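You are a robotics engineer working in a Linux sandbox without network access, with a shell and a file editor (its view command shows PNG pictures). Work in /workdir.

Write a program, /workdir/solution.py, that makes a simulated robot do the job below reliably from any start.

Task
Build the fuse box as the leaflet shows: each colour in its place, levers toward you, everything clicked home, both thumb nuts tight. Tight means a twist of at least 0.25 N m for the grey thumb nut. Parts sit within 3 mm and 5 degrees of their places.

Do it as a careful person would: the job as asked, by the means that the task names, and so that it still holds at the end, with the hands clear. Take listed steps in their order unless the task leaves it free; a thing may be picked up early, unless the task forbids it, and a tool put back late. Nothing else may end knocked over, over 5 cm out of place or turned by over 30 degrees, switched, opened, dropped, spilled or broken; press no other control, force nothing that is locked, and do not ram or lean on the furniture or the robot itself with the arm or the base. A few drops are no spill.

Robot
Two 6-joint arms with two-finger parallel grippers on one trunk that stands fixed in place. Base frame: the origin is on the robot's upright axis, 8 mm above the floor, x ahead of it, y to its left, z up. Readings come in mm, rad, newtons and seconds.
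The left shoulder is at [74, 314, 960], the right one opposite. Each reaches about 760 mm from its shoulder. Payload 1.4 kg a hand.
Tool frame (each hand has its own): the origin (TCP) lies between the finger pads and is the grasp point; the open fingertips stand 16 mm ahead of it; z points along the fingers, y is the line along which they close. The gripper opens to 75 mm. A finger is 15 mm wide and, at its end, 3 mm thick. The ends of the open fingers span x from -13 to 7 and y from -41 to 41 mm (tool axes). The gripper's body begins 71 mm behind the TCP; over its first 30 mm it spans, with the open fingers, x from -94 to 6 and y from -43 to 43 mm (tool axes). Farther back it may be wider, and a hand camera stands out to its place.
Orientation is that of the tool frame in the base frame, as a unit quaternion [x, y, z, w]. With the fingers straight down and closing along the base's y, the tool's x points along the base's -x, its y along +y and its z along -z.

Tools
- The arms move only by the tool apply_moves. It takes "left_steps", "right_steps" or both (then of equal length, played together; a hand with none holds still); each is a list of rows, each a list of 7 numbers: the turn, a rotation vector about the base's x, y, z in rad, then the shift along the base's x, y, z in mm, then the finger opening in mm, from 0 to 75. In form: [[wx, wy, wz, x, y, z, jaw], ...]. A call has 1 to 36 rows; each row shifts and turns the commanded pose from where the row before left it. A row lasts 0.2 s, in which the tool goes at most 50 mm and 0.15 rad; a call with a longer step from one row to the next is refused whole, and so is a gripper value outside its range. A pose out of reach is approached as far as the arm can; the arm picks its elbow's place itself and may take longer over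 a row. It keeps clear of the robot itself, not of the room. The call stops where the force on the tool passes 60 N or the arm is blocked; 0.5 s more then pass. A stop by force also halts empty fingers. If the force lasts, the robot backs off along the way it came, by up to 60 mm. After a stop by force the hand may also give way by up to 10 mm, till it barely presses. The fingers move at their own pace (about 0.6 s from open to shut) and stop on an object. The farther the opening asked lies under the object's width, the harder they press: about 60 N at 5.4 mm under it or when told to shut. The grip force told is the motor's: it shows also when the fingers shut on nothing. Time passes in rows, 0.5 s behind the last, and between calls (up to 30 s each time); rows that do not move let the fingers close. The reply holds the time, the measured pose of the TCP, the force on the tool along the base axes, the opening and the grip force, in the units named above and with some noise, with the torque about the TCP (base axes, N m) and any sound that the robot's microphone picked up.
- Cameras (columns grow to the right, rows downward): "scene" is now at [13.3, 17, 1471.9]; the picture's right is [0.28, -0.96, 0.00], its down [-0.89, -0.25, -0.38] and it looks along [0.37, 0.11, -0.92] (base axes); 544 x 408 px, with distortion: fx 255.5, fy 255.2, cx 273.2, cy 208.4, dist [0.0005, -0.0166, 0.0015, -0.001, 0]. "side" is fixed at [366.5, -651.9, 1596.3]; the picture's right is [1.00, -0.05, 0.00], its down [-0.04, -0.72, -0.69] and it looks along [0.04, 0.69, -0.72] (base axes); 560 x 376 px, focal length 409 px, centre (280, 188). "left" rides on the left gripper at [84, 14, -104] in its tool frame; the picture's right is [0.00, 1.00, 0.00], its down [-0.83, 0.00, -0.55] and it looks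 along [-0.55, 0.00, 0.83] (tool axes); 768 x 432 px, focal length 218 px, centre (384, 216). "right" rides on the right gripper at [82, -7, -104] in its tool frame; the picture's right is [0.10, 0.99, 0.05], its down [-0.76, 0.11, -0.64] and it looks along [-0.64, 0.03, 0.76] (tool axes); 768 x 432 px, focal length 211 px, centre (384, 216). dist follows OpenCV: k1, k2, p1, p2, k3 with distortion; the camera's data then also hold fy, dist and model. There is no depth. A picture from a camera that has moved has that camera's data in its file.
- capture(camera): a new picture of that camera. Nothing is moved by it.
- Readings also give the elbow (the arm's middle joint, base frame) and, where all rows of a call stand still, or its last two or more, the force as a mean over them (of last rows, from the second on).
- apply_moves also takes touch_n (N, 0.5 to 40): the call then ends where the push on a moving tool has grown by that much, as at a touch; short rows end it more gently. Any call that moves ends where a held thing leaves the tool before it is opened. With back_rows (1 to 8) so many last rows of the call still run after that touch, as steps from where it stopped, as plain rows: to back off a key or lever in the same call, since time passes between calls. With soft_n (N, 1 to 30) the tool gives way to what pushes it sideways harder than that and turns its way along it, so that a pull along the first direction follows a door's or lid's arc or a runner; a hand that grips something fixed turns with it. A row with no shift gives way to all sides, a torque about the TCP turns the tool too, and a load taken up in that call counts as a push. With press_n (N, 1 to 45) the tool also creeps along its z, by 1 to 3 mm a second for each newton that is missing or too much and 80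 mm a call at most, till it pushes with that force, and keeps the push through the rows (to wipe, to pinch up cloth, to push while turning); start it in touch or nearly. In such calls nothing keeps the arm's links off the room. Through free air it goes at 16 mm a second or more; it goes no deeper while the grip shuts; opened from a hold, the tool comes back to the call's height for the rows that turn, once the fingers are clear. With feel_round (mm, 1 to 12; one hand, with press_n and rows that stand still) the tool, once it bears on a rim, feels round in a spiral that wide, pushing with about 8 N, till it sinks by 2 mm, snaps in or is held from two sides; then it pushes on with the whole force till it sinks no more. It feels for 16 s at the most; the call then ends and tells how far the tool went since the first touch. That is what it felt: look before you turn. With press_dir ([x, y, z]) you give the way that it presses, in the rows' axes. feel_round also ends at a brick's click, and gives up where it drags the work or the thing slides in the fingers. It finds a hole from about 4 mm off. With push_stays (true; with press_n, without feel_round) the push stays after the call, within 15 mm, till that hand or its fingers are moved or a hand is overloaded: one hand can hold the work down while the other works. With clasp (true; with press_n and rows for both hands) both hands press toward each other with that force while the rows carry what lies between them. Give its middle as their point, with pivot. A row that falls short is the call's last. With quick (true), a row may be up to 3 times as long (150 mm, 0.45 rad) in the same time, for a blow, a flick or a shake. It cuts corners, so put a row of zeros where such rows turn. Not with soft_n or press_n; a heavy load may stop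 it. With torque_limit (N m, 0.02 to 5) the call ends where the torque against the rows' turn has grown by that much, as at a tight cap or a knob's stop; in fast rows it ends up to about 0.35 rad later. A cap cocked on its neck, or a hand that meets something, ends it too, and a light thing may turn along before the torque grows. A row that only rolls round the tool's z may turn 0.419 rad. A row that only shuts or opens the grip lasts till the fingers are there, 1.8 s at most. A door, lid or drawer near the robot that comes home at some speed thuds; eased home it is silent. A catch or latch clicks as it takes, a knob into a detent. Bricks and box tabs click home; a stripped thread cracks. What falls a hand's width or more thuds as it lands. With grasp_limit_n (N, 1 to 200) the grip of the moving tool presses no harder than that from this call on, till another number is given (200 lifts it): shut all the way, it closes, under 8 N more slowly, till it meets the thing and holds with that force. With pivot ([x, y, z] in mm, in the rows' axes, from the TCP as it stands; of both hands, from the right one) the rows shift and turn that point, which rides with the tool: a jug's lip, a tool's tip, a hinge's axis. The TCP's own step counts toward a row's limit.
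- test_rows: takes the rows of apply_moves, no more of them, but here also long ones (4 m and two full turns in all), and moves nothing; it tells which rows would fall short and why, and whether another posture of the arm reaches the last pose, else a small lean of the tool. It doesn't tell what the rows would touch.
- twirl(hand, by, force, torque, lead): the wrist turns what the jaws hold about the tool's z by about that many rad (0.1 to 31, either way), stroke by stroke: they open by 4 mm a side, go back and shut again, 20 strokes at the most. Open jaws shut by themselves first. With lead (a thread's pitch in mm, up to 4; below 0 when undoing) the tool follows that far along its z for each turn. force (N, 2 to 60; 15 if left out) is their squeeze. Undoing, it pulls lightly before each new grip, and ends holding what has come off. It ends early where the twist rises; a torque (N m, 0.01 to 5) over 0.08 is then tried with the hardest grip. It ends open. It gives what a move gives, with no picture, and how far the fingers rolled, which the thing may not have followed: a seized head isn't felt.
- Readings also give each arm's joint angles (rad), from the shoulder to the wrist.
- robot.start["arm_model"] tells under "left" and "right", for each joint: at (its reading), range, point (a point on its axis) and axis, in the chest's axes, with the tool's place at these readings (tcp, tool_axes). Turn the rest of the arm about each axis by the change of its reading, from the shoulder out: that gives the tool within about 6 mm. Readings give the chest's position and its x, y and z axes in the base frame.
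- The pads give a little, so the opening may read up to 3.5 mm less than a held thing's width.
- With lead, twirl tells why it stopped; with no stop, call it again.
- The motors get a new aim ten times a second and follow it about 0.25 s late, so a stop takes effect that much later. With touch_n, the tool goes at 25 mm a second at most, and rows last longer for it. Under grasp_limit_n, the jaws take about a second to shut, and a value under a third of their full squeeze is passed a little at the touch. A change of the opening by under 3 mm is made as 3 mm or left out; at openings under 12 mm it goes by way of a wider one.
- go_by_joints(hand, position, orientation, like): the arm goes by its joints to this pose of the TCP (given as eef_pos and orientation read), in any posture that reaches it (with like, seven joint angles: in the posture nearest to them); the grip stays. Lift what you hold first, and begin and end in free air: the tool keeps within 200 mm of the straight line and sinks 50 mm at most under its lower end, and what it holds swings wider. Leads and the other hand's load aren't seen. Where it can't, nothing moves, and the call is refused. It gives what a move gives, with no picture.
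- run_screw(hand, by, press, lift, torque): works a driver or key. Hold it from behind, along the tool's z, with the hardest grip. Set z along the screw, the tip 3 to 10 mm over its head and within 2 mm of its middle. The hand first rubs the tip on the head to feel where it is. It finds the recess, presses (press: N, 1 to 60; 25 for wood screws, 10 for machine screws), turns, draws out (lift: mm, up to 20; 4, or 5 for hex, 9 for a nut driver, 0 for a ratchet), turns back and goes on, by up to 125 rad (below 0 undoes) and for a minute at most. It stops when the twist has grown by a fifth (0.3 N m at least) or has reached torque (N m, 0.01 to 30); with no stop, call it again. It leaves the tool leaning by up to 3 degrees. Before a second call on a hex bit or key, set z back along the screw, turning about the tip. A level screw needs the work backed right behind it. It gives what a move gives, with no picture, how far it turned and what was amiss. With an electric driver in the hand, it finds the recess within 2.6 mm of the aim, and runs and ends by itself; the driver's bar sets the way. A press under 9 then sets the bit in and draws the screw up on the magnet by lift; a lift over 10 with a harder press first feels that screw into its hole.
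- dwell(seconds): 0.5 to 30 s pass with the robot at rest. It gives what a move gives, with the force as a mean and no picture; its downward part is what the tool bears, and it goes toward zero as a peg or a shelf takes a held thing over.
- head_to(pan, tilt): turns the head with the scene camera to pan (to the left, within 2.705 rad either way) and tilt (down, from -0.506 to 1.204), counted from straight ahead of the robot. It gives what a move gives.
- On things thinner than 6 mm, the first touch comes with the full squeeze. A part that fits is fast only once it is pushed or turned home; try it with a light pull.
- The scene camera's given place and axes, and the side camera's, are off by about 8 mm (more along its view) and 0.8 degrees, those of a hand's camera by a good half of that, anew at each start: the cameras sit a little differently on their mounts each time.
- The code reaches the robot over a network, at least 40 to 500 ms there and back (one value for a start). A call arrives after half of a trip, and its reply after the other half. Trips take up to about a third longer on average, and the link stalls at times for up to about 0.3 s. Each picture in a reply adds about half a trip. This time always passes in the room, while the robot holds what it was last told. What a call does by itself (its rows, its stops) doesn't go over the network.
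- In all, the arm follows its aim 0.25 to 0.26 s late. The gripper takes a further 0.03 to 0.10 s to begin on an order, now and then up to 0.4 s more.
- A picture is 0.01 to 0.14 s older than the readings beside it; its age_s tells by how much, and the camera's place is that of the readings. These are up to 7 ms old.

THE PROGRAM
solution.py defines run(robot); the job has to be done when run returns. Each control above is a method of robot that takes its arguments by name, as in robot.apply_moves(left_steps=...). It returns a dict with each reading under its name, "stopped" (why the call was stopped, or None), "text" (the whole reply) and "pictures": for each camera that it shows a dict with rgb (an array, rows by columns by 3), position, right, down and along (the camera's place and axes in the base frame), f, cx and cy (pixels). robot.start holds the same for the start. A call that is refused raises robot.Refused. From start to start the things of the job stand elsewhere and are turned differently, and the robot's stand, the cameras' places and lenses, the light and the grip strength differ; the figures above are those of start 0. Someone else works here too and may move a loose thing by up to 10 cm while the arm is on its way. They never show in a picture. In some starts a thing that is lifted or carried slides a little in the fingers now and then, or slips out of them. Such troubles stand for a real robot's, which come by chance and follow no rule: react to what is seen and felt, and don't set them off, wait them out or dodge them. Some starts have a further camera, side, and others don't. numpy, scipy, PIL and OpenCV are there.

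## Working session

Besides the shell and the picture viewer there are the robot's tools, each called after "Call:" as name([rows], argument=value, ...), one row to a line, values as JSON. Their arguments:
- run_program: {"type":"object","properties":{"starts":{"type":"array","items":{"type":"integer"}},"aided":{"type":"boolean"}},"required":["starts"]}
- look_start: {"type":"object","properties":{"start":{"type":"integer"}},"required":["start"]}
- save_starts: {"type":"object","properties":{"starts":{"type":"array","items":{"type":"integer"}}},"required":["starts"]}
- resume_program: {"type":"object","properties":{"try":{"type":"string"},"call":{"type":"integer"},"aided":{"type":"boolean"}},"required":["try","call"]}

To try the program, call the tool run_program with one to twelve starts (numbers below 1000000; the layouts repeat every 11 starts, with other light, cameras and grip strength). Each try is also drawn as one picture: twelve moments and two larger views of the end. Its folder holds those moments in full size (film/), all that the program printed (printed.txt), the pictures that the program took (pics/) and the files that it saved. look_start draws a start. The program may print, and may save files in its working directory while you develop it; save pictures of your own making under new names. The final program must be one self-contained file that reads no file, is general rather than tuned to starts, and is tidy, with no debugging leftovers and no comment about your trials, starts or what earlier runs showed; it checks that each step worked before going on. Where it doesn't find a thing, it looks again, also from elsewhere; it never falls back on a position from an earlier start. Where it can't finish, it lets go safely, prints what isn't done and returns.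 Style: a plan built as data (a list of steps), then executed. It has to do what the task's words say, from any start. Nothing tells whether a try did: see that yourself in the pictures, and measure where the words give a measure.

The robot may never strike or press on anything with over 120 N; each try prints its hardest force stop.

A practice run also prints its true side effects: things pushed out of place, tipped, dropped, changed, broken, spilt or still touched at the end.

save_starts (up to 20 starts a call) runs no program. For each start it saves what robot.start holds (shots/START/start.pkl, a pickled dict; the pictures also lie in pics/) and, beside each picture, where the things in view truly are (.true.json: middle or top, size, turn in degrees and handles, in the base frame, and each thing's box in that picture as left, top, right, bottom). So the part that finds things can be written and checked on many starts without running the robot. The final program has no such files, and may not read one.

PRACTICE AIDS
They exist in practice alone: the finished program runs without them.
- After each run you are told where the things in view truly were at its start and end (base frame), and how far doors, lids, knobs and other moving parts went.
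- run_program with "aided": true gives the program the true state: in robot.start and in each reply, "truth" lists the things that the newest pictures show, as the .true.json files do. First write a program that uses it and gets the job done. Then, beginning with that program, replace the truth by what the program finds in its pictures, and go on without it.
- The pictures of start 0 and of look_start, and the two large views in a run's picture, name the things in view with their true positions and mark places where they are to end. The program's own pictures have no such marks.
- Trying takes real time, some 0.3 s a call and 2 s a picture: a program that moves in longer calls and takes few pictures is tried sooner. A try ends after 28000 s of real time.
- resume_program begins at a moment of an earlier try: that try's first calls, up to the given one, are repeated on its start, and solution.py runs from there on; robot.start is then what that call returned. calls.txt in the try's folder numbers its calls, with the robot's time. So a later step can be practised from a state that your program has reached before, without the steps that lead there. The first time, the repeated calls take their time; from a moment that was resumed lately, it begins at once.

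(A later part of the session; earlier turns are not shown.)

```bash
cd /workdir && ls && ls bak src && wc -l src/* && cat /tmp/all.sh; cat dev/mk.sh; nproc; free -g
```

```text
bak
dev
exp
pics
q
runs
shots
solution.py
src
start0
v
bak:
src_01
src_02
src_03
src_04
src_05
src_06
src_07
src_08
src_09

src:
a_head.py
b_geom.py
c2_kinds.py
c_models.py
d_see.py
e_arm.py
f_find.py
g_world.py
h_plan.py
i_move.py
j_work.py
k_job.py
    20 src/a_head.py
   159 src/b_geom.py
    83 src/c2_kinds.py
   132 src/c_models.py
   237 src/d_see.py
    85 src/e_arm.py
   323 src/f_find.py
   323 src/g_world.py
   515 src/h_plan.py
   323 src/i_move.py
   546 src/j_work.py
    51 src/k_job.py
  2797 total
N=200 /workdir/dev/mk.sh 0 19 17_0 15_1 14_2 17_3 12_4 9_5 13_6 12_7 14_8 11_9 9_10 > /tmp/all.txt 2>&1
#!/bin/bash
# mk.sh first last svs... : mock in two processes
export OMP_NUM_THREADS=1; a=$1; b=$2; shift; shift
printf '%s\n' "$@" | xargs -P2 -I{} sh -c "timeout 1500 python3 /workdir/dev/runmock.py $a $b {} > /tmp/m_{}.txt 2>&1"
for s in "$@"; do grep -hv -e "^   off" -e "^nut \[" -e "^final" /tmp/m_$s.txt | sed 's/^\[0\] //' | cut -c1-150 | uniq | tail -${N:-20}; done
2
               total        used        free      shared  buff/cache   available
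Mem:               3           0           2           0           0           3
Swap:              0           0           0
```

```bash
cd /workdir && cat src/a_head.py src/j_work.py src/k_job.py
```

```text
"""Builds the fuse box shown on the leaflet with a two-armed robot.

Every thing is known as a solid model.  Models are drawn as a camera would see them and fitted
to the edges in its pictures, which gives the things' poses and corrects the arms' own readings.
The job is a list of steps (PLAN).  For each step a route of grasps is searched that brings the
part from where it lies to its place; the route is carried out by sight and touch, and checked.

Lengths are in mm.  A pose is a 4 x 4 matrix in the robot's base frame.
"""
import itertools
from contextlib import contextmanager, nullcontext, suppress
from dataclasses import dataclass
from functools import cache, cached_property

import cv2
import numpy as np
from scipy.ndimage import gaussian_filter
from scipy.spatial.distance import cdist
from scipy.spatial.transform import Rotation



# --------------------------------------------------------------------------------------------
# Handling parts
# --------------------------------------------------------------------------------------------

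IN_HAND = np.array([0.8, 0.15, 0.8, 0.7 * DEG, 1.0 * DEG, 0.7 * DEG])    # how a part may shift when it is gripped
LIGHT_PUSH, FIRM_PUSH, HARD_PUSH = 7.0, 18.0, 48.0      # N
SNUG, TIGHT = 0.18, 0.45        # N m
HOLD_POINTS = [(x, -68, 42.9) for x in (-100, -50, 0, 50, 100)]     # on the cover
PATIENCE = 8        # setbacks in one step
DITHER = [(0, 0, 0.7), (0, 0, 2.5), (1, 0, -1), (-1, 0, 1), (0, 1, 4), (0, -1, 0), (1.7, 1, -2.5), (-1.7, -1, 2.5),
          (1.7, -1, 0), (-1.7, 1, 0)]       # mm to the right, mm away, and degrees of lean to the right


class Fitter(Crew):
    def __init__(self, robot):
        super().__init__(robot)
        self.fitted = {}

    def seat(self, step):
        """The place for a step's part, counted from the base or from the fitted part that bears it."""
        place = np.array(step.place) * self.world.scale
        for part, done in self.fitted.items():
            if done.kind == step.on:
                return part.pose @ shift(place - np.array(done.place) * self.world.scale)
        return self.world.base.pose @ shift(place)

    def nearest_hand(self, point):
        free = [hand for hand in self.hands if not self.world.held_by(hand)]
        return min(free, key=lambda hand: np.linalg.norm(point - ROOT[hand.side]))

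    def seek(self, parts):
        """Looks for lost parts: where they were last, then all over the table, and at last on other things."""
        world, views = self.world, []
        rounds = [[(self.nearest_hand(p), np.r_[p[:2], world.ground(p)[0]], distance, UP) for distance in (240, 280, 280, 320)]
                  for p in (part.last_place for part in parts) if p is not None]
        rounds += [[(hand, *spot) for spot in self.tour(hand)] for hand in self.hands]
        for spots in rounds:
            for hand, target, distance, toward in spots:
                self.park(self.other(hand))
                views.append(self.look_at(hand, target, distance, 95, toward=toward, unlike=views))
            self.spot(Search(views, world), parts)
            if any(part.rel is not None for part in parts):
                return
        self.spot(Rummage(views, world), parts)

    def take(self, hand, part, grasp):
        """Shuts the fingers on a part and makes it the hand's.  The pads centre it and square it up."""
        world, grasps = self.world, grasps_of(part.kind, self.world.scale)
        G, width = grasps.poses[grasp], grasps.widths[grasp]
        self.open(hand, 0, grasp_limit_n=200)
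        if not width - 4 < hand.width < width + 2.5:
            missed = f'the fingers shut to {hand.width:.1f} mm, not {width:.1f} mm'
            self.open(hand, max(width, hand.width) + 9)
            if not isinstance(part.parent, Hand):
                world.lose(part)
            raise Setback(missed)
        off = gap(shift(PAD_MIDDLE), inv(hand.pose) @ part.pose @ G @ shift(PAD_MIDDLE)) * [1, 0, 1, 0, 1, 0]
        pads = hand.pose @ shift(PAD_MIDDLE)
        world.put(part, pads @ twist(off) @ shift(-PAD_MIDDLE) @ inv(G), hand, IN_HAND, pads)
        part.grasp, part.hold, part.grip_width = grasp, G, hand.width

    @contextmanager
    def way_back(self, hand):
        """After a setback, takes the hand back to a little over where it is now."""
        start = self.aimed_pose(hand)
        try:
            yield
        except Setback:
            self.line(hand, raised(start, 8), 10)
            raise

    def pick(self, part, leg):
        world, hand, grasps = self.world, leg.hand, grasps_of(part.kind, self.world.scale)
        self.park(self.other(hand))
        world.put(part, leg.pose, part.parent, spread(1.5, 60 / part.shape.radius, 0.4))
        relief, opening = world.relief(), grasps.askew(part.pose, leg.skew)[1][leg.grasp]

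        def tool():
            return off_ground(world, *grasps.askew(part.pose, leg.skew))[leg.grasp]

        hand.jaw = opening
        hand.open_to(opening)
        height = self.clear_above(hand, raised(tool(), 16), relief)[2, 3] - tool()[2, 3]
        self.travel(hand, raised(tool(), height), relief)
        views = [self.examine(hand, part)]
        for side in (1, -1):
            if part.doubts.max() > -0.3:
                self.go_before(hand, part.centre, 170, toward=side * part.pose[:3, 2] * [1, 1, 0] + 0.7 * UP, unlike=views)
                views.append(self.examine(hand, part))
        if len(views) > 1:
            hand.jaw = opening
            self.travel(hand, raised(tool(), height), relief)
            self.look(hand)
        self.settle(hand, raised(tool(), height - 6), 1.0)
        self.look(hand)
        self.settle(hand, raised(tool(), height - 6), 1.0)
        with self.way_back(hand):
            self.step(hand, (6 - height) * UP, 8)
            self.look(hand)
            if self.settle(hand, tool(), 0.8, tries=3) > 2.5:
                raise Setback(f'the fingers do not get round the {part.kind}')
            if part.centre[2] < world.ground(part.centre)[0] + 4:       # a thin part is taken right at the ground
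                self.step(hand, -2.5 * UP, 2)
            self.take(hand, part, leg.grasp)
        self.step(hand, 3 * UP, 3)
        self.line(hand, self.clear_above(hand, self.aimed_pose(hand), world.relief()), 12)
        self.check_grip(hand)
        self.examine(hand, part)

    def drag(self, part, leg):
        """Sets the shut fingertips lightly on a part and slides it along."""
        world, hand, relief = self.world, leg.hand, self.world.relief()
        self.park(self.other(hand))
        self.open(hand, 0)
        world.put(part, leg.pose, world.board, spread(2, 80 / part.shape.radius, 0.15))
        tip = lowest_tip(leg.tool)

        def tool(height):
            moved = apply(part.pose @ inv(leg.pose) @ leg.tool - leg.tool, tip)
            return shift(moved * [1, 1, 0] + height * UP) @ leg.tool

        self.travel(hand, self.clear_above(hand, tool(16), relief), relief)
        self.examine(hand, part)
        self.line(hand, tool(4), 8)
        self.look(hand)
        self.settle(hand, tool(2), 1.0, [tip], 4)
        loads = [braced(hand.side, hand.aim, share * LIGHT_PUSH * UP, tip) for share in np.linspace(0, 1, 5)]
        way = self.straight(hand, raised(self.aimed_pose(hand), -2), shift(leg.way) @ tool(0), 7)
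        loads += [braced(hand.side, aim, LIGHT_PUSH * (UP - 0.3 * unit(leg.way)), tip) for aim in way]
        self.play(hand, loads, rest=2, slack=30)
        self.play(hand, between(hand.aim, way[-1], 4, 1), slack=30)
        world.put(part, shift(leg.way) @ part.pose, world.board, spread(4, 5, 0.1))
        self.line(hand, self.clear_above(hand, raised(self.aimed_pose(hand), 16), world.relief()), 6)
        self.examine(hand, part)

    def check_grip(self, hand):
        part = self.world.held_by(hand)
        if part and hand.width < min(0.8 + part.grip_width / 4, part.grip_width - 0.8):
            self.world.lose(part)
            raise Setback(f'the {part.kind} has slipped out')

    def check_hold(self, hand, part, *things):
        """Sees how the part sits in the fingers."""
        world, pads = self.world, hand.pose @ shift(PAD_MIDDLE)
        self.check_grip(hand)
        world.loosen(part, IN_HAND * 0.5, pads)
        view = self.look(hand, part, *things)
        if part.shown >= 25 and not part.seen:
            T, support = self.search_for(part, view).swung(part, pads)
            if support > 0.25:
                world.put(part, T, hand, 2 * IN_HAND, pads)
        if note_slide(part):
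            raise Setback(f'the {part.kind} has slid in the fingers')

    def let_go(self, hand, part, parent, T):
        """Opens the fingers and lifts them.  The part is expected to come to rest at T."""
        self.open(hand, max(hand.width + 9, 15))
        distance, angle = apart(part.pose, T)
        self.line(hand, raised(self.aimed_pose(hand), 10), 10)
        self.world.put(part, T, parent, spread(1 + distance / 3, 50 / part.shape.radius + angle / 2))
        self.line(hand, self.clear_above(hand, raised(self.aimed_pose(hand), 5), self.world.relief()), 10)
        self.look(hand, self.world.base, part)

    def lay(self, part, leg):
        world, hand, relief = self.world, part.parent, self.world.relief()
        self.park(self.other(hand))
        self.travel(hand, self.clear_above(hand, leg.pose @ inv(part.rel), relief), relief)
        self.check_hold(hand, part)
        self.settle(hand, raised(leg.pose @ inv(part.rel), 4), 1.5, apply(part.rel, part.shape.corners))
        self.lower(hand, (leg.pose @ inv(part.rel))[2, 3] - 0.7)
        self.ease(hand)
        self.let_go(hand, part, world.board, part.pose)
        for _ in range(4):
            self.open(hand, 0)
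            if hand.width < 1.5:
                return
            self.wipe(hand, relief)

    def wipe(self, hand, relief):
        """Levers off what clings to a finger, by setting the fingers on the ground at another slant."""
        tips = self.aimed_pose(hand) @ shift(0, 0, TIP)
        poses = np.array([tips @ turn('y', pitch) @ shift(0, 0, -TIP) for pitch in (-30, 30)])
        self.open(hand, hand.width + 20)
        self.line(hand, poses[np.argmin(reach_cost(hand, raised(poses, -25)) + relief.cost(poses, hand.width) + poses[:, 2, 2])])
        self.lower(hand, hand.pose[2, 3] - 45)
        self.step(hand, 35 * UP, 8)

    def hand_over(self, part, leg):
        world, giver, taker, grasps = self.world, part.parent, leg.hand, grasps_of(part.kind, self.world.scale)
        G, relief = grasps.poses[leg.grasp], world.relief()
        self.park(taker)
        self.travel(giver, leg.pose @ inv(part.rel), relief)
        self.check_hold(giver, part)
        taker.jaw = grasps.openings[leg.grasp] + 4
        self.travel(taker, part.pose @ G @ shift(0, 0, -60), relief)
        self.examine(taker, part)
        with self.way_back(taker):
            for back, tolerance in ((35, 3), (18, 1.2), (0, 0.8)):
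                self.settle(taker, part.pose @ G @ shift(0, 0, -back), tolerance)
                self.look(taker)
            self.look(giver)
            self.settle(taker, part.pose @ G, 0.8)
            self.take(taker, part, leg.grasp)
        self.open(giver, giver.width + 12)
        self.line(giver, self.aimed_pose(giver) @ shift(0, 0, -50), 12)
        self.look(giver)
        self.park(giver)

    def fit(self, part, leg, step):
        """Puts a held part into its place, lets go of it, and pushes it home if it is not there yet."""
        world, hand, snaps = self.world, part.parent, self.snaps

        def home():
            return self.snaps > snaps if step.snaps else self.in_place(part, step)

        if not self.insert(part, leg, step):
            self.lay(part, Route(world, part).put_down())
            raise Setback(f'the {part.kind} does not go into its place')
        self.ease(hand)
        self.let_go(hand, part, world.base, self.seat(step) @ shift(0, 0, step.thread) @ leg.pose)
        if step.push and not home():
            self.push_home(part, step)
        if not home():
            raise Setback(f'the {part.kind} is not home')

    def insert(self, part, leg, step):
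        """Lowers a held part into its place, a little to another side each time, till it goes in."""
        world, hand, relief, snaps = self.world, part.parent, self.world.relief(), self.snaps
        aside, middle, pushes = 4 * step.abuts, shift(part.shape.middle), 3 if step.abuts else 1

        def tool(height, x=0.0, y=0.0, lean=0.0):
            return self.seat(step) @ shift(x, y, height) @ middle @ turn('y', lean) @ inv(middle) @ leg.pose @ inv(part.rel)

        def align(T, tolerance, tries=8):
            return self.settle(hand, T, tolerance, apply(part.rel, part.shape.corners), tries)

        def look():
            for eye in eyes:
                self.look(eye)

        def offsets():
            corners = apply(part.rel, part.shape.corners)
            return apply(hand.pose, corners) - apply(tool(0), corners)

        def height():
            return np.percentile(offsets()[:, 2], 70)

        def sinks():
            self.lower(hand, tool(step.release)[2, 3])
            if height() > step.release + step.proud:
                self.rub(hand, part)
                self.lower(hand, tool(step.release)[2, 3])
            world.loosen(part, IN_HAND, hand.pose @ shift(PAD_MIDDLE))
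            look()
            return self.snaps > snaps or height() < step.release + 4.5 and np.linalg.norm(offsets().mean(0)[:2]) < 3

        self.park(self.other(hand))
        self.travel(hand, self.clear_above(hand, tool(step.entry, aside), relief), relief)
        self.jog(0.5)
        self.check_hold(hand, part, world.base)
        for level in np.arange(step.entry + 2, height() + 12, 16)[::-1]:
            align(tool(min(level, max(height(), step.entry + 2)), aside), 1.8, 3)
        for x, y, lean in DITHER:
            eyes = self.watch(hand, part) + [hand]
            for tolerance in (1.0, 0.6):
                look()
                miss = align(tool(step.entry, x + aside / 10, y, lean * step.abuts), tolerance)
            if miss < 3.5 and sinks():
                self.park(self.other(hand))
                force, pushes = min(HARD_PUSH, 4 / abs(leverage(hand.side, hand.arm.q, PAD_MIDDLE)[3:, 2]).max()), pushes - 1
                if not step.snaps or self.snaps > snaps or self.press(hand, force, PAD_MIDDLE, step):
                    return True
                if force < 0.9 * HARD_PUSH or not pushes:
                    return True
            self.step(hand, (tool(max(step.entry + 1, height() + 3))[2, 3] - self.aimed_pose(hand)[2, 3]) * UP, 6)
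            self.jog(1.0)
            self.check_hold(hand, part, world.base)
        return False

    def jog(self, size):
        """Allows for the box having been pushed a little, and the cover on it within its play."""
        world = self.world
        world.loosen(world.board, spread(0.2 * size, 0.04 * size, 0))
< truncated lines 306-326 >
...      except Setback:
            return []
        return [watcher]

    def lower(self, hand, level):
        """Goes down in short steps till the tool is at a level, or touches something."""
        for _ in range(12):
            if hand.force[2] < TOUCH and hand.pose[2, 3] > level + 0.7:
                self.step(hand, max(level - hand.pose[2, 3], -4) * UP, 2, rest=2)

    def rub(self, hand, part):
        """Circles and twists a part that bears lightly on a rim, so that it finds its way in."""
        start, centre = self.aimed_pose(hand), shift(part.centre)
        sizes, angles = np.sin(np.linspace(0, np.pi, 24)), np.arange(24) * 50 * DEG
        moves = [shift(2.8 * size * np.cos(a), 2.8 * size * np.sin(a), 0) @ turn('z', 1.2 * size * np.sin(0.6 * a))
                 for size, a in zip(sizes, angles)]
        self.play(hand, [self.aim_for(hand, centre @ move @ inv(centre) @ start) for move in moves], rest=2)
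        self.jog(0.5)

    def touch(self, hands, thing, points, avoided=None):
        """Sets a hand's shut fingertips on one of some points of a thing, clear of the other hand's `avoided` poses."""
        world, relief, ways = self.world, self.world.relief(), []
        for hand, point in itertools.product(hands, points):
            poses = facing(hand.side, apply(thing.pose, point)) @ LEANS @ shift(0, 0, -TIP)
            cost = reach_cost(hand, poses) + relief.cost(raised(poses, 5), 0) + 8 * (1 + poses[:, 2, 2]) + abs(poses[:, 2, 1])
            if avoided is not None:
                room = least_gap(arm_balls(hand.side, poses), arm_balls(self.other(hand).side, avoided)).min(1)
                cost += np.where(room > 35, 100 / np.maximum(room, 35), np.inf)
            ways.append((cost.min(), hand, inv(thing.pose) @ poses[np.argmin(cost)]))
        cost, hand, G = min(ways, key=lambda way: way[0])
        if not np.isfinite(cost):
            return None
        self.park(self.other(hand))
        self.open(hand, 0)
        high = self.clear_above(hand, thing.pose @ G, relief)
        height = high[2, 3] - (thing.pose @ G)[2, 3]
        self.travel(hand, high, relief)
        self.look(hand, world.base)
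        self.settle(hand, raised(thing.pose @ G, height - 5), 1.0, [[0, 0, TIP]])
        self.step(hand, (5 - height) * UP, 4)
        self.lower(hand, hand.pose[2, 3] - 8)
        return hand

    def push_home(self, part, step):
        """Pushes a part down with shut fingertips."""
        world = self.world
        proud = part.centre[2] - apply(self.seat(step), part.shape.middle)[2]
        point = apply(inv(part.pose) @ raised(self.seat(step), proud), np.array(step.push) * world.scale)
        hand = self.touch(self.hands, part, [point])
        if hand:
            self.press(hand, HARD_PUSH if step.snaps else FIRM_PUSH, [0, 0, TIP], step)
            self.step(hand, 25 * UP)
            world.put(part, raised(part.pose, -proud), world.base, spread(2, 2))
            self.look(hand, world.base)

    @contextmanager
    def pressing(self, hand, force, point, slant=0.0):
        """Pushes down ever harder, till something snaps home or the force is reached, and later eases off.

        With a `slant`, that share of the push goes toward the left of the box."""
        snaps, start, load = self.snaps, hand.aim, np.zeros(3)
        up, out = UP + slant * self.world.base.pose[:3, 0], unit((apply(hand.pose, WRIST) - ROOT[hand.side]) * [1, 1, 0])
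        spot = flexed(hand.side, hand.arm.q, hand.force * UP, point)
        try:
            for _ in range(16):
                strayed = (flexed(hand.side, hand.arm.q, hand.force * UP, point) - spot) * [1, 1, 0]
                if self.snaps > snaps or hand.force[2] > force - 1.5 or np.linalg.norm(strayed) > 8.5:
                    break
                aside = hand.force - hand.force[2] * up
                aside -= 0.75 * out * (out @ aside)     # friction shows most along the arm
                load += min(4.5, force - hand.force[2]) * up + 0.6 * (strayed if np.linalg.norm(strayed) > 3.5 else -aside)
                self.play(hand, between(hand.aim, braced(hand.side, start, load, point), 5, 2.5), rest=2)
            yield
        finally:
            self.play(hand, between(hand.aim, start, 8, 4), rest=2)

    def press(self, hand, force, point, step):
        snaps = self.snaps
        with self.pressing(hand, force, point, 0.06 * step.abuts):
            return self.snaps > snaps

    def ease(self, hand):
        for _ in range(5):
            if hand.force[2] > 3:
                self.step(hand, 0.55 * hand.force[2] * UP, 6, rest=2)

    def longest_stroke(self, step, relief, opening):
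        """The hand and grasp that turn a nut the farthest in one stroke, and the stroke's headings."""
        found, headings = [], np.arange(540, 0, -7.5)
        for hand, lean in itertools.product(self.hands, range(-20, 56, 5)):
            G = shift(0, 0, 13) @ turn('y', 180 - lean) @ shift(-PAD_MIDDLE)
            poses = self.seat(step) @ np.array([turn('z', heading) for heading in headings]) @ G
            cost = np.maximum(reach_cost(hand, poses), reach_cost(hand, raised(poses, 15))) + relief.cost(poses, opening)
            for count in range(4, 25):
                worst = np.lib.stride_tricks.sliding_window_view(cost, count).max(1)
                first = np.argmin(worst)
                found.append((worst[first] + 60 / count + abs(lean) / 50, hand, G, headings[first:first + count]))
        cost, *stroke = min(found, key=lambda stroke: stroke[0])
        if not np.isfinite(cost):
            raise Setback('no hand can turn the nut')
        return stroke

    def tighten(self, part, step):
        """Screws a nut down while the other hand holds the box."""
        world, opening = self.world, 2 * part.shape.high[0] + 9
        hand, G, headings = self.longest_stroke(step, world.relief([part]), opening)
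        cover = next(thing for thing in self.fitted if thing.kind == 'cover')

        def tool(heading):
            return self.seat(step) @ turn('z', heading) @ G

        stroke = np.array([raised(tool(heading), height) for heading in headings for height in (0, 50)])
        helper = self.touch([self.other(hand)], cover, np.array(HOLD_POINTS) * world.scale, stroke)
        if not helper:
            self.park(self.other(hand))
        with self.pressing(helper, FIRM_PUSH, [0, 0, TIP]) if helper else nullcontext():
            hand.jaw = opening
            self.travel(hand, self.clear_above(hand, raised(tool(headings[0]), 20), world.relief()), world.relief())
            self.jog(0.5)
            self.look(hand, world.base, part)
            if not self.in_place(part, step):
                world.put(part, part.pose, world.board, spread(1, 3))
                raise Setback('the nut is not on its stud')
            self.settle(hand, raised(tool(headings[0]), 18), 1.5, [PAD_MIDDLE], 3)
            self.line(hand, tool(headings[0]), 8)
            try:
                tight = any(self.turn_nut(hand, part, tool, headings, turned > 8 * 360)
                            for turned in np.arange(0, 11 * 360, np.ptp(headings)))
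            finally:
                self.open(hand, opening)
            self.line(hand, self.clear_above(hand, raised(self.aimed_pose(hand), 20), world.relief()), 10)
            self.park(hand)
        if not tight:
            if (part.pose - self.seat(step))[2, 3] > step.thread - 1:
                world.put(part, part.pose, world.board, spread(1, 3))     # it has not caught, and can be lifted off
            raise Setback('the nut does not get tight')

    def turn_nut(self, hand, part, tool, headings, overdue):
        """One stroke with a grip that slips before the thread is hurt, and a hard one if the nut is snug."""
        opening = hand.jaw

        def swivel(headings):
            self.play(hand, [self.aim_for(hand, tool(heading)) for heading in headings], rest=2)
            return hand.torque[2]

        def grip(force):
            self.world.loosen(part, spread(0.2, 0.3, 3), part.pose)
            self.jog(0.3)
            self.look(hand)
            self.settle(hand, tool(headings[0]), 1.5, [PAD_MIDDLE], 2)
            self.open(hand, 0, grasp_limit_n=force)
            if hand.width < 1.6 * part.shape.high[0]:
                raise Setback('the fingers miss the nut')

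        def go_back(last):
            self.open(hand, opening)
            self.play(hand, [self.aim_for(hand, tool(heading)) for heading in headings[headings >= last][::-1]])

        grip(18)
        snug = swivel(headings) > SNUG or overdue
        print('nut', hand.torque, hand.force.round(), hand.width, snug, _fmt(inv(tool(0)) @ part.pose), _fmt(self.world.base.rel))
        go_back(headings[-1])
        if not snug:
            return False
        grip(200)
        twists = [0.0] * 3
        for heading in np.arange(headings[0], headings[-1], -3.0)[1:]:
            twists.append(swivel([heading]))
            if np.mean(twists[-4:]) >= TIGHT:
                print('final', twists)
                swivel([heading + 3])
                return True
            if len(twists) > 10 and max(twists[-3:]) < SNUG - 0.04:
                break
        print('final', twists)
        go_back(heading)
        return False

    def bring(self, step):
        """Takes a part of the step's kind from where it lies to its place.  Tells whether that has worked."""
        actions = {'drag': self.drag, 'pick': self.pick, 'lay': self.lay, 'pass': self.hand_over,
                   'fit': lambda part, leg: self.fit(part, leg, step)}
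        shunned, part, leg, placed, setbacks = [], None, None, False, 0
        for _ in range(80):
            try:
                if placed:
                    if step.thread:
                        self.tighten(part, step)
                    self.fitted[part] = step
                    return True
                if leg and leg.then and not note_slide(part):
                    leg = leg.then
                else:
                    part, leg = self.choose(step, shunned)
                if leg.action == 'pick' and part.kind == step.kind:
                    shunned.append((leg.hand, leg.grasp))
                actions[leg.action](part, leg)
                placed = leg.action == 'fit'
            except Setback as trouble:
                print(f'{step.kind}: {trouble}')
                leg, placed, setbacks = None, placed and part.parent is self.world.base, setbacks + 1
                if setbacks > PATIENCE:
                    break
        return False

    def choose(self, step, shunned):
        """The part that is easiest to bring, or one that is in its way, and its next leg."""
        world, goal = self.world, raised(self.seat(step), step.release)
        for hand in self.hands:
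            self.check_grip(hand)
            if part := world.held_by(hand):
                leg = part.kind == step.kind and Route(world, part, goal, shunned).next_leg()
                return part, leg or Route(world, part).put_down()
        wanted = [part for part in world.parts if part.kind == step.kind and part not in self.fitted]
        if all(part.rel is None for part in wanted):
            self.seek(wanted)
        loose = [part for part in world.parts if part.rel is not None and part not in self.fitted]
        wanted = [part for part in wanted if part in loose]
        shut_in = [Route(world, other, without=wanted) for other in loose if other.kind == step.hinders]
        for part, route in itertools.product(wanted, shut_in):
            if route.hindered_by((part.shape, goal)) and (leg := Route(world, route.part).next_leg()):
                return route.part, leg
        ways = [first_move(world, part, loose, goal, shunned) for part in wanted]
        _, part, leg = min(ways, key=lambda way: way[0], default=[None] * 3)
        if not leg:
            for part in wanted:
                world.lose(part)
            raise Setback('no way to bring it is found' if wanted else 'it is not in sight')
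        return part, leg

    def withdraw(self):
        """Lays down what the hands hold, and takes them away from the work."""
        for hand in sorted(self.hands, key=lambda hand: not self.world.held_by(hand)):
            for _ in range(3):
                with suppress(Setback):
                    self.check_grip(hand)
                    if part := self.world.held_by(hand):
                        self.lay(part, Route(self.world, part).put_down())
            with suppress(Setback):
                self.open(hand, max(hand.width + 9, 15))
                self.park(hand)


# --------------------------------------------------------------------------------------------
# The job
# --------------------------------------------------------------------------------------------

@dataclass(frozen=True)
class Step:
    kind: str
    place: tuple            # in the box
    entry: float            # the height over its place at which the part is lined up
    abuts: bool = False     # whether it has to slide down along a neighbour on its left
    release: float = 0.0    # the height at which it is let go, if the fingers cannot follow it down
    push: tuple = None      # the point on it where fingertips can push it home
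    snaps: bool = False     # whether it clicks when it is home
    proud: float = 1.6      # how high it may stand before that push without being caught on a rim
    on: str = None          # the fitted part that bears it, if that has some play
    hinders: str = None     # parts that it might shut in, and that are moved out of its lee first
    thread: float = 0.0     # the height from which it is screwed down


def device_step(kind, slot, entry=8):
    return Step(kind, (slot * PITCH, 0, 6.2), entry, abuts=True, push=(0, 3, 64), snaps=True, proud=4.5)


PLAN = [
    Step('grommet', (-43.5, 80.25, 5), 20, release=8, push=(0, 0, 16.2)),
    Step('grommet', (43.5, 80.25, 5), 20, release=8, push=(0, 0, 16.2)),
    Step('earth bar', (0, EARTH_Y, 15.8), 12, push=(0, 0, 15), snaps=True, proud=3.5),
    device_step('switch', -4.5),
    *[device_step(colour, slot) for slot, colour in enumerate(ROW[:-1], -3)],
    device_step(ROW[-1], 5, entry=22),
    Step('brown busbar', (0, -39.1, 48.8), 9, push=(0, 0, 11)),
    Step('blue busbar', (0, 39.1, 48.8), 9, push=(0, 0, 11)),
    Step('cover', (0, 0, 22.3), 19, push=(0, -30, 42.9), hinders='nut'),
    Step('strip', (0, STRIP_Y, 65.2), 5, push=(0, 0, 9.8), snaps=True, proud=4.5, on='cover'),
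    Step('nut', (-STUD_X, STUD_Y, 65.2), 16, release=7, thread=7),
    Step('nut', (STUD_X, STUD_Y, 65.2), 16, release=7, thread=7),
]


def run(robot):
    fitter, steps = Fitter(robot), list(PLAN)
    try:
        fitter.survey()
        while steps and fitter.bring(steps[0]):
            steps.pop(0)
        fitter.withdraw()
    except Setback as trouble:
        print(trouble)
    print('Not fitted: ' + ', '.join(step.kind for step in steps) if steps else 'The fuse box is built.')
```

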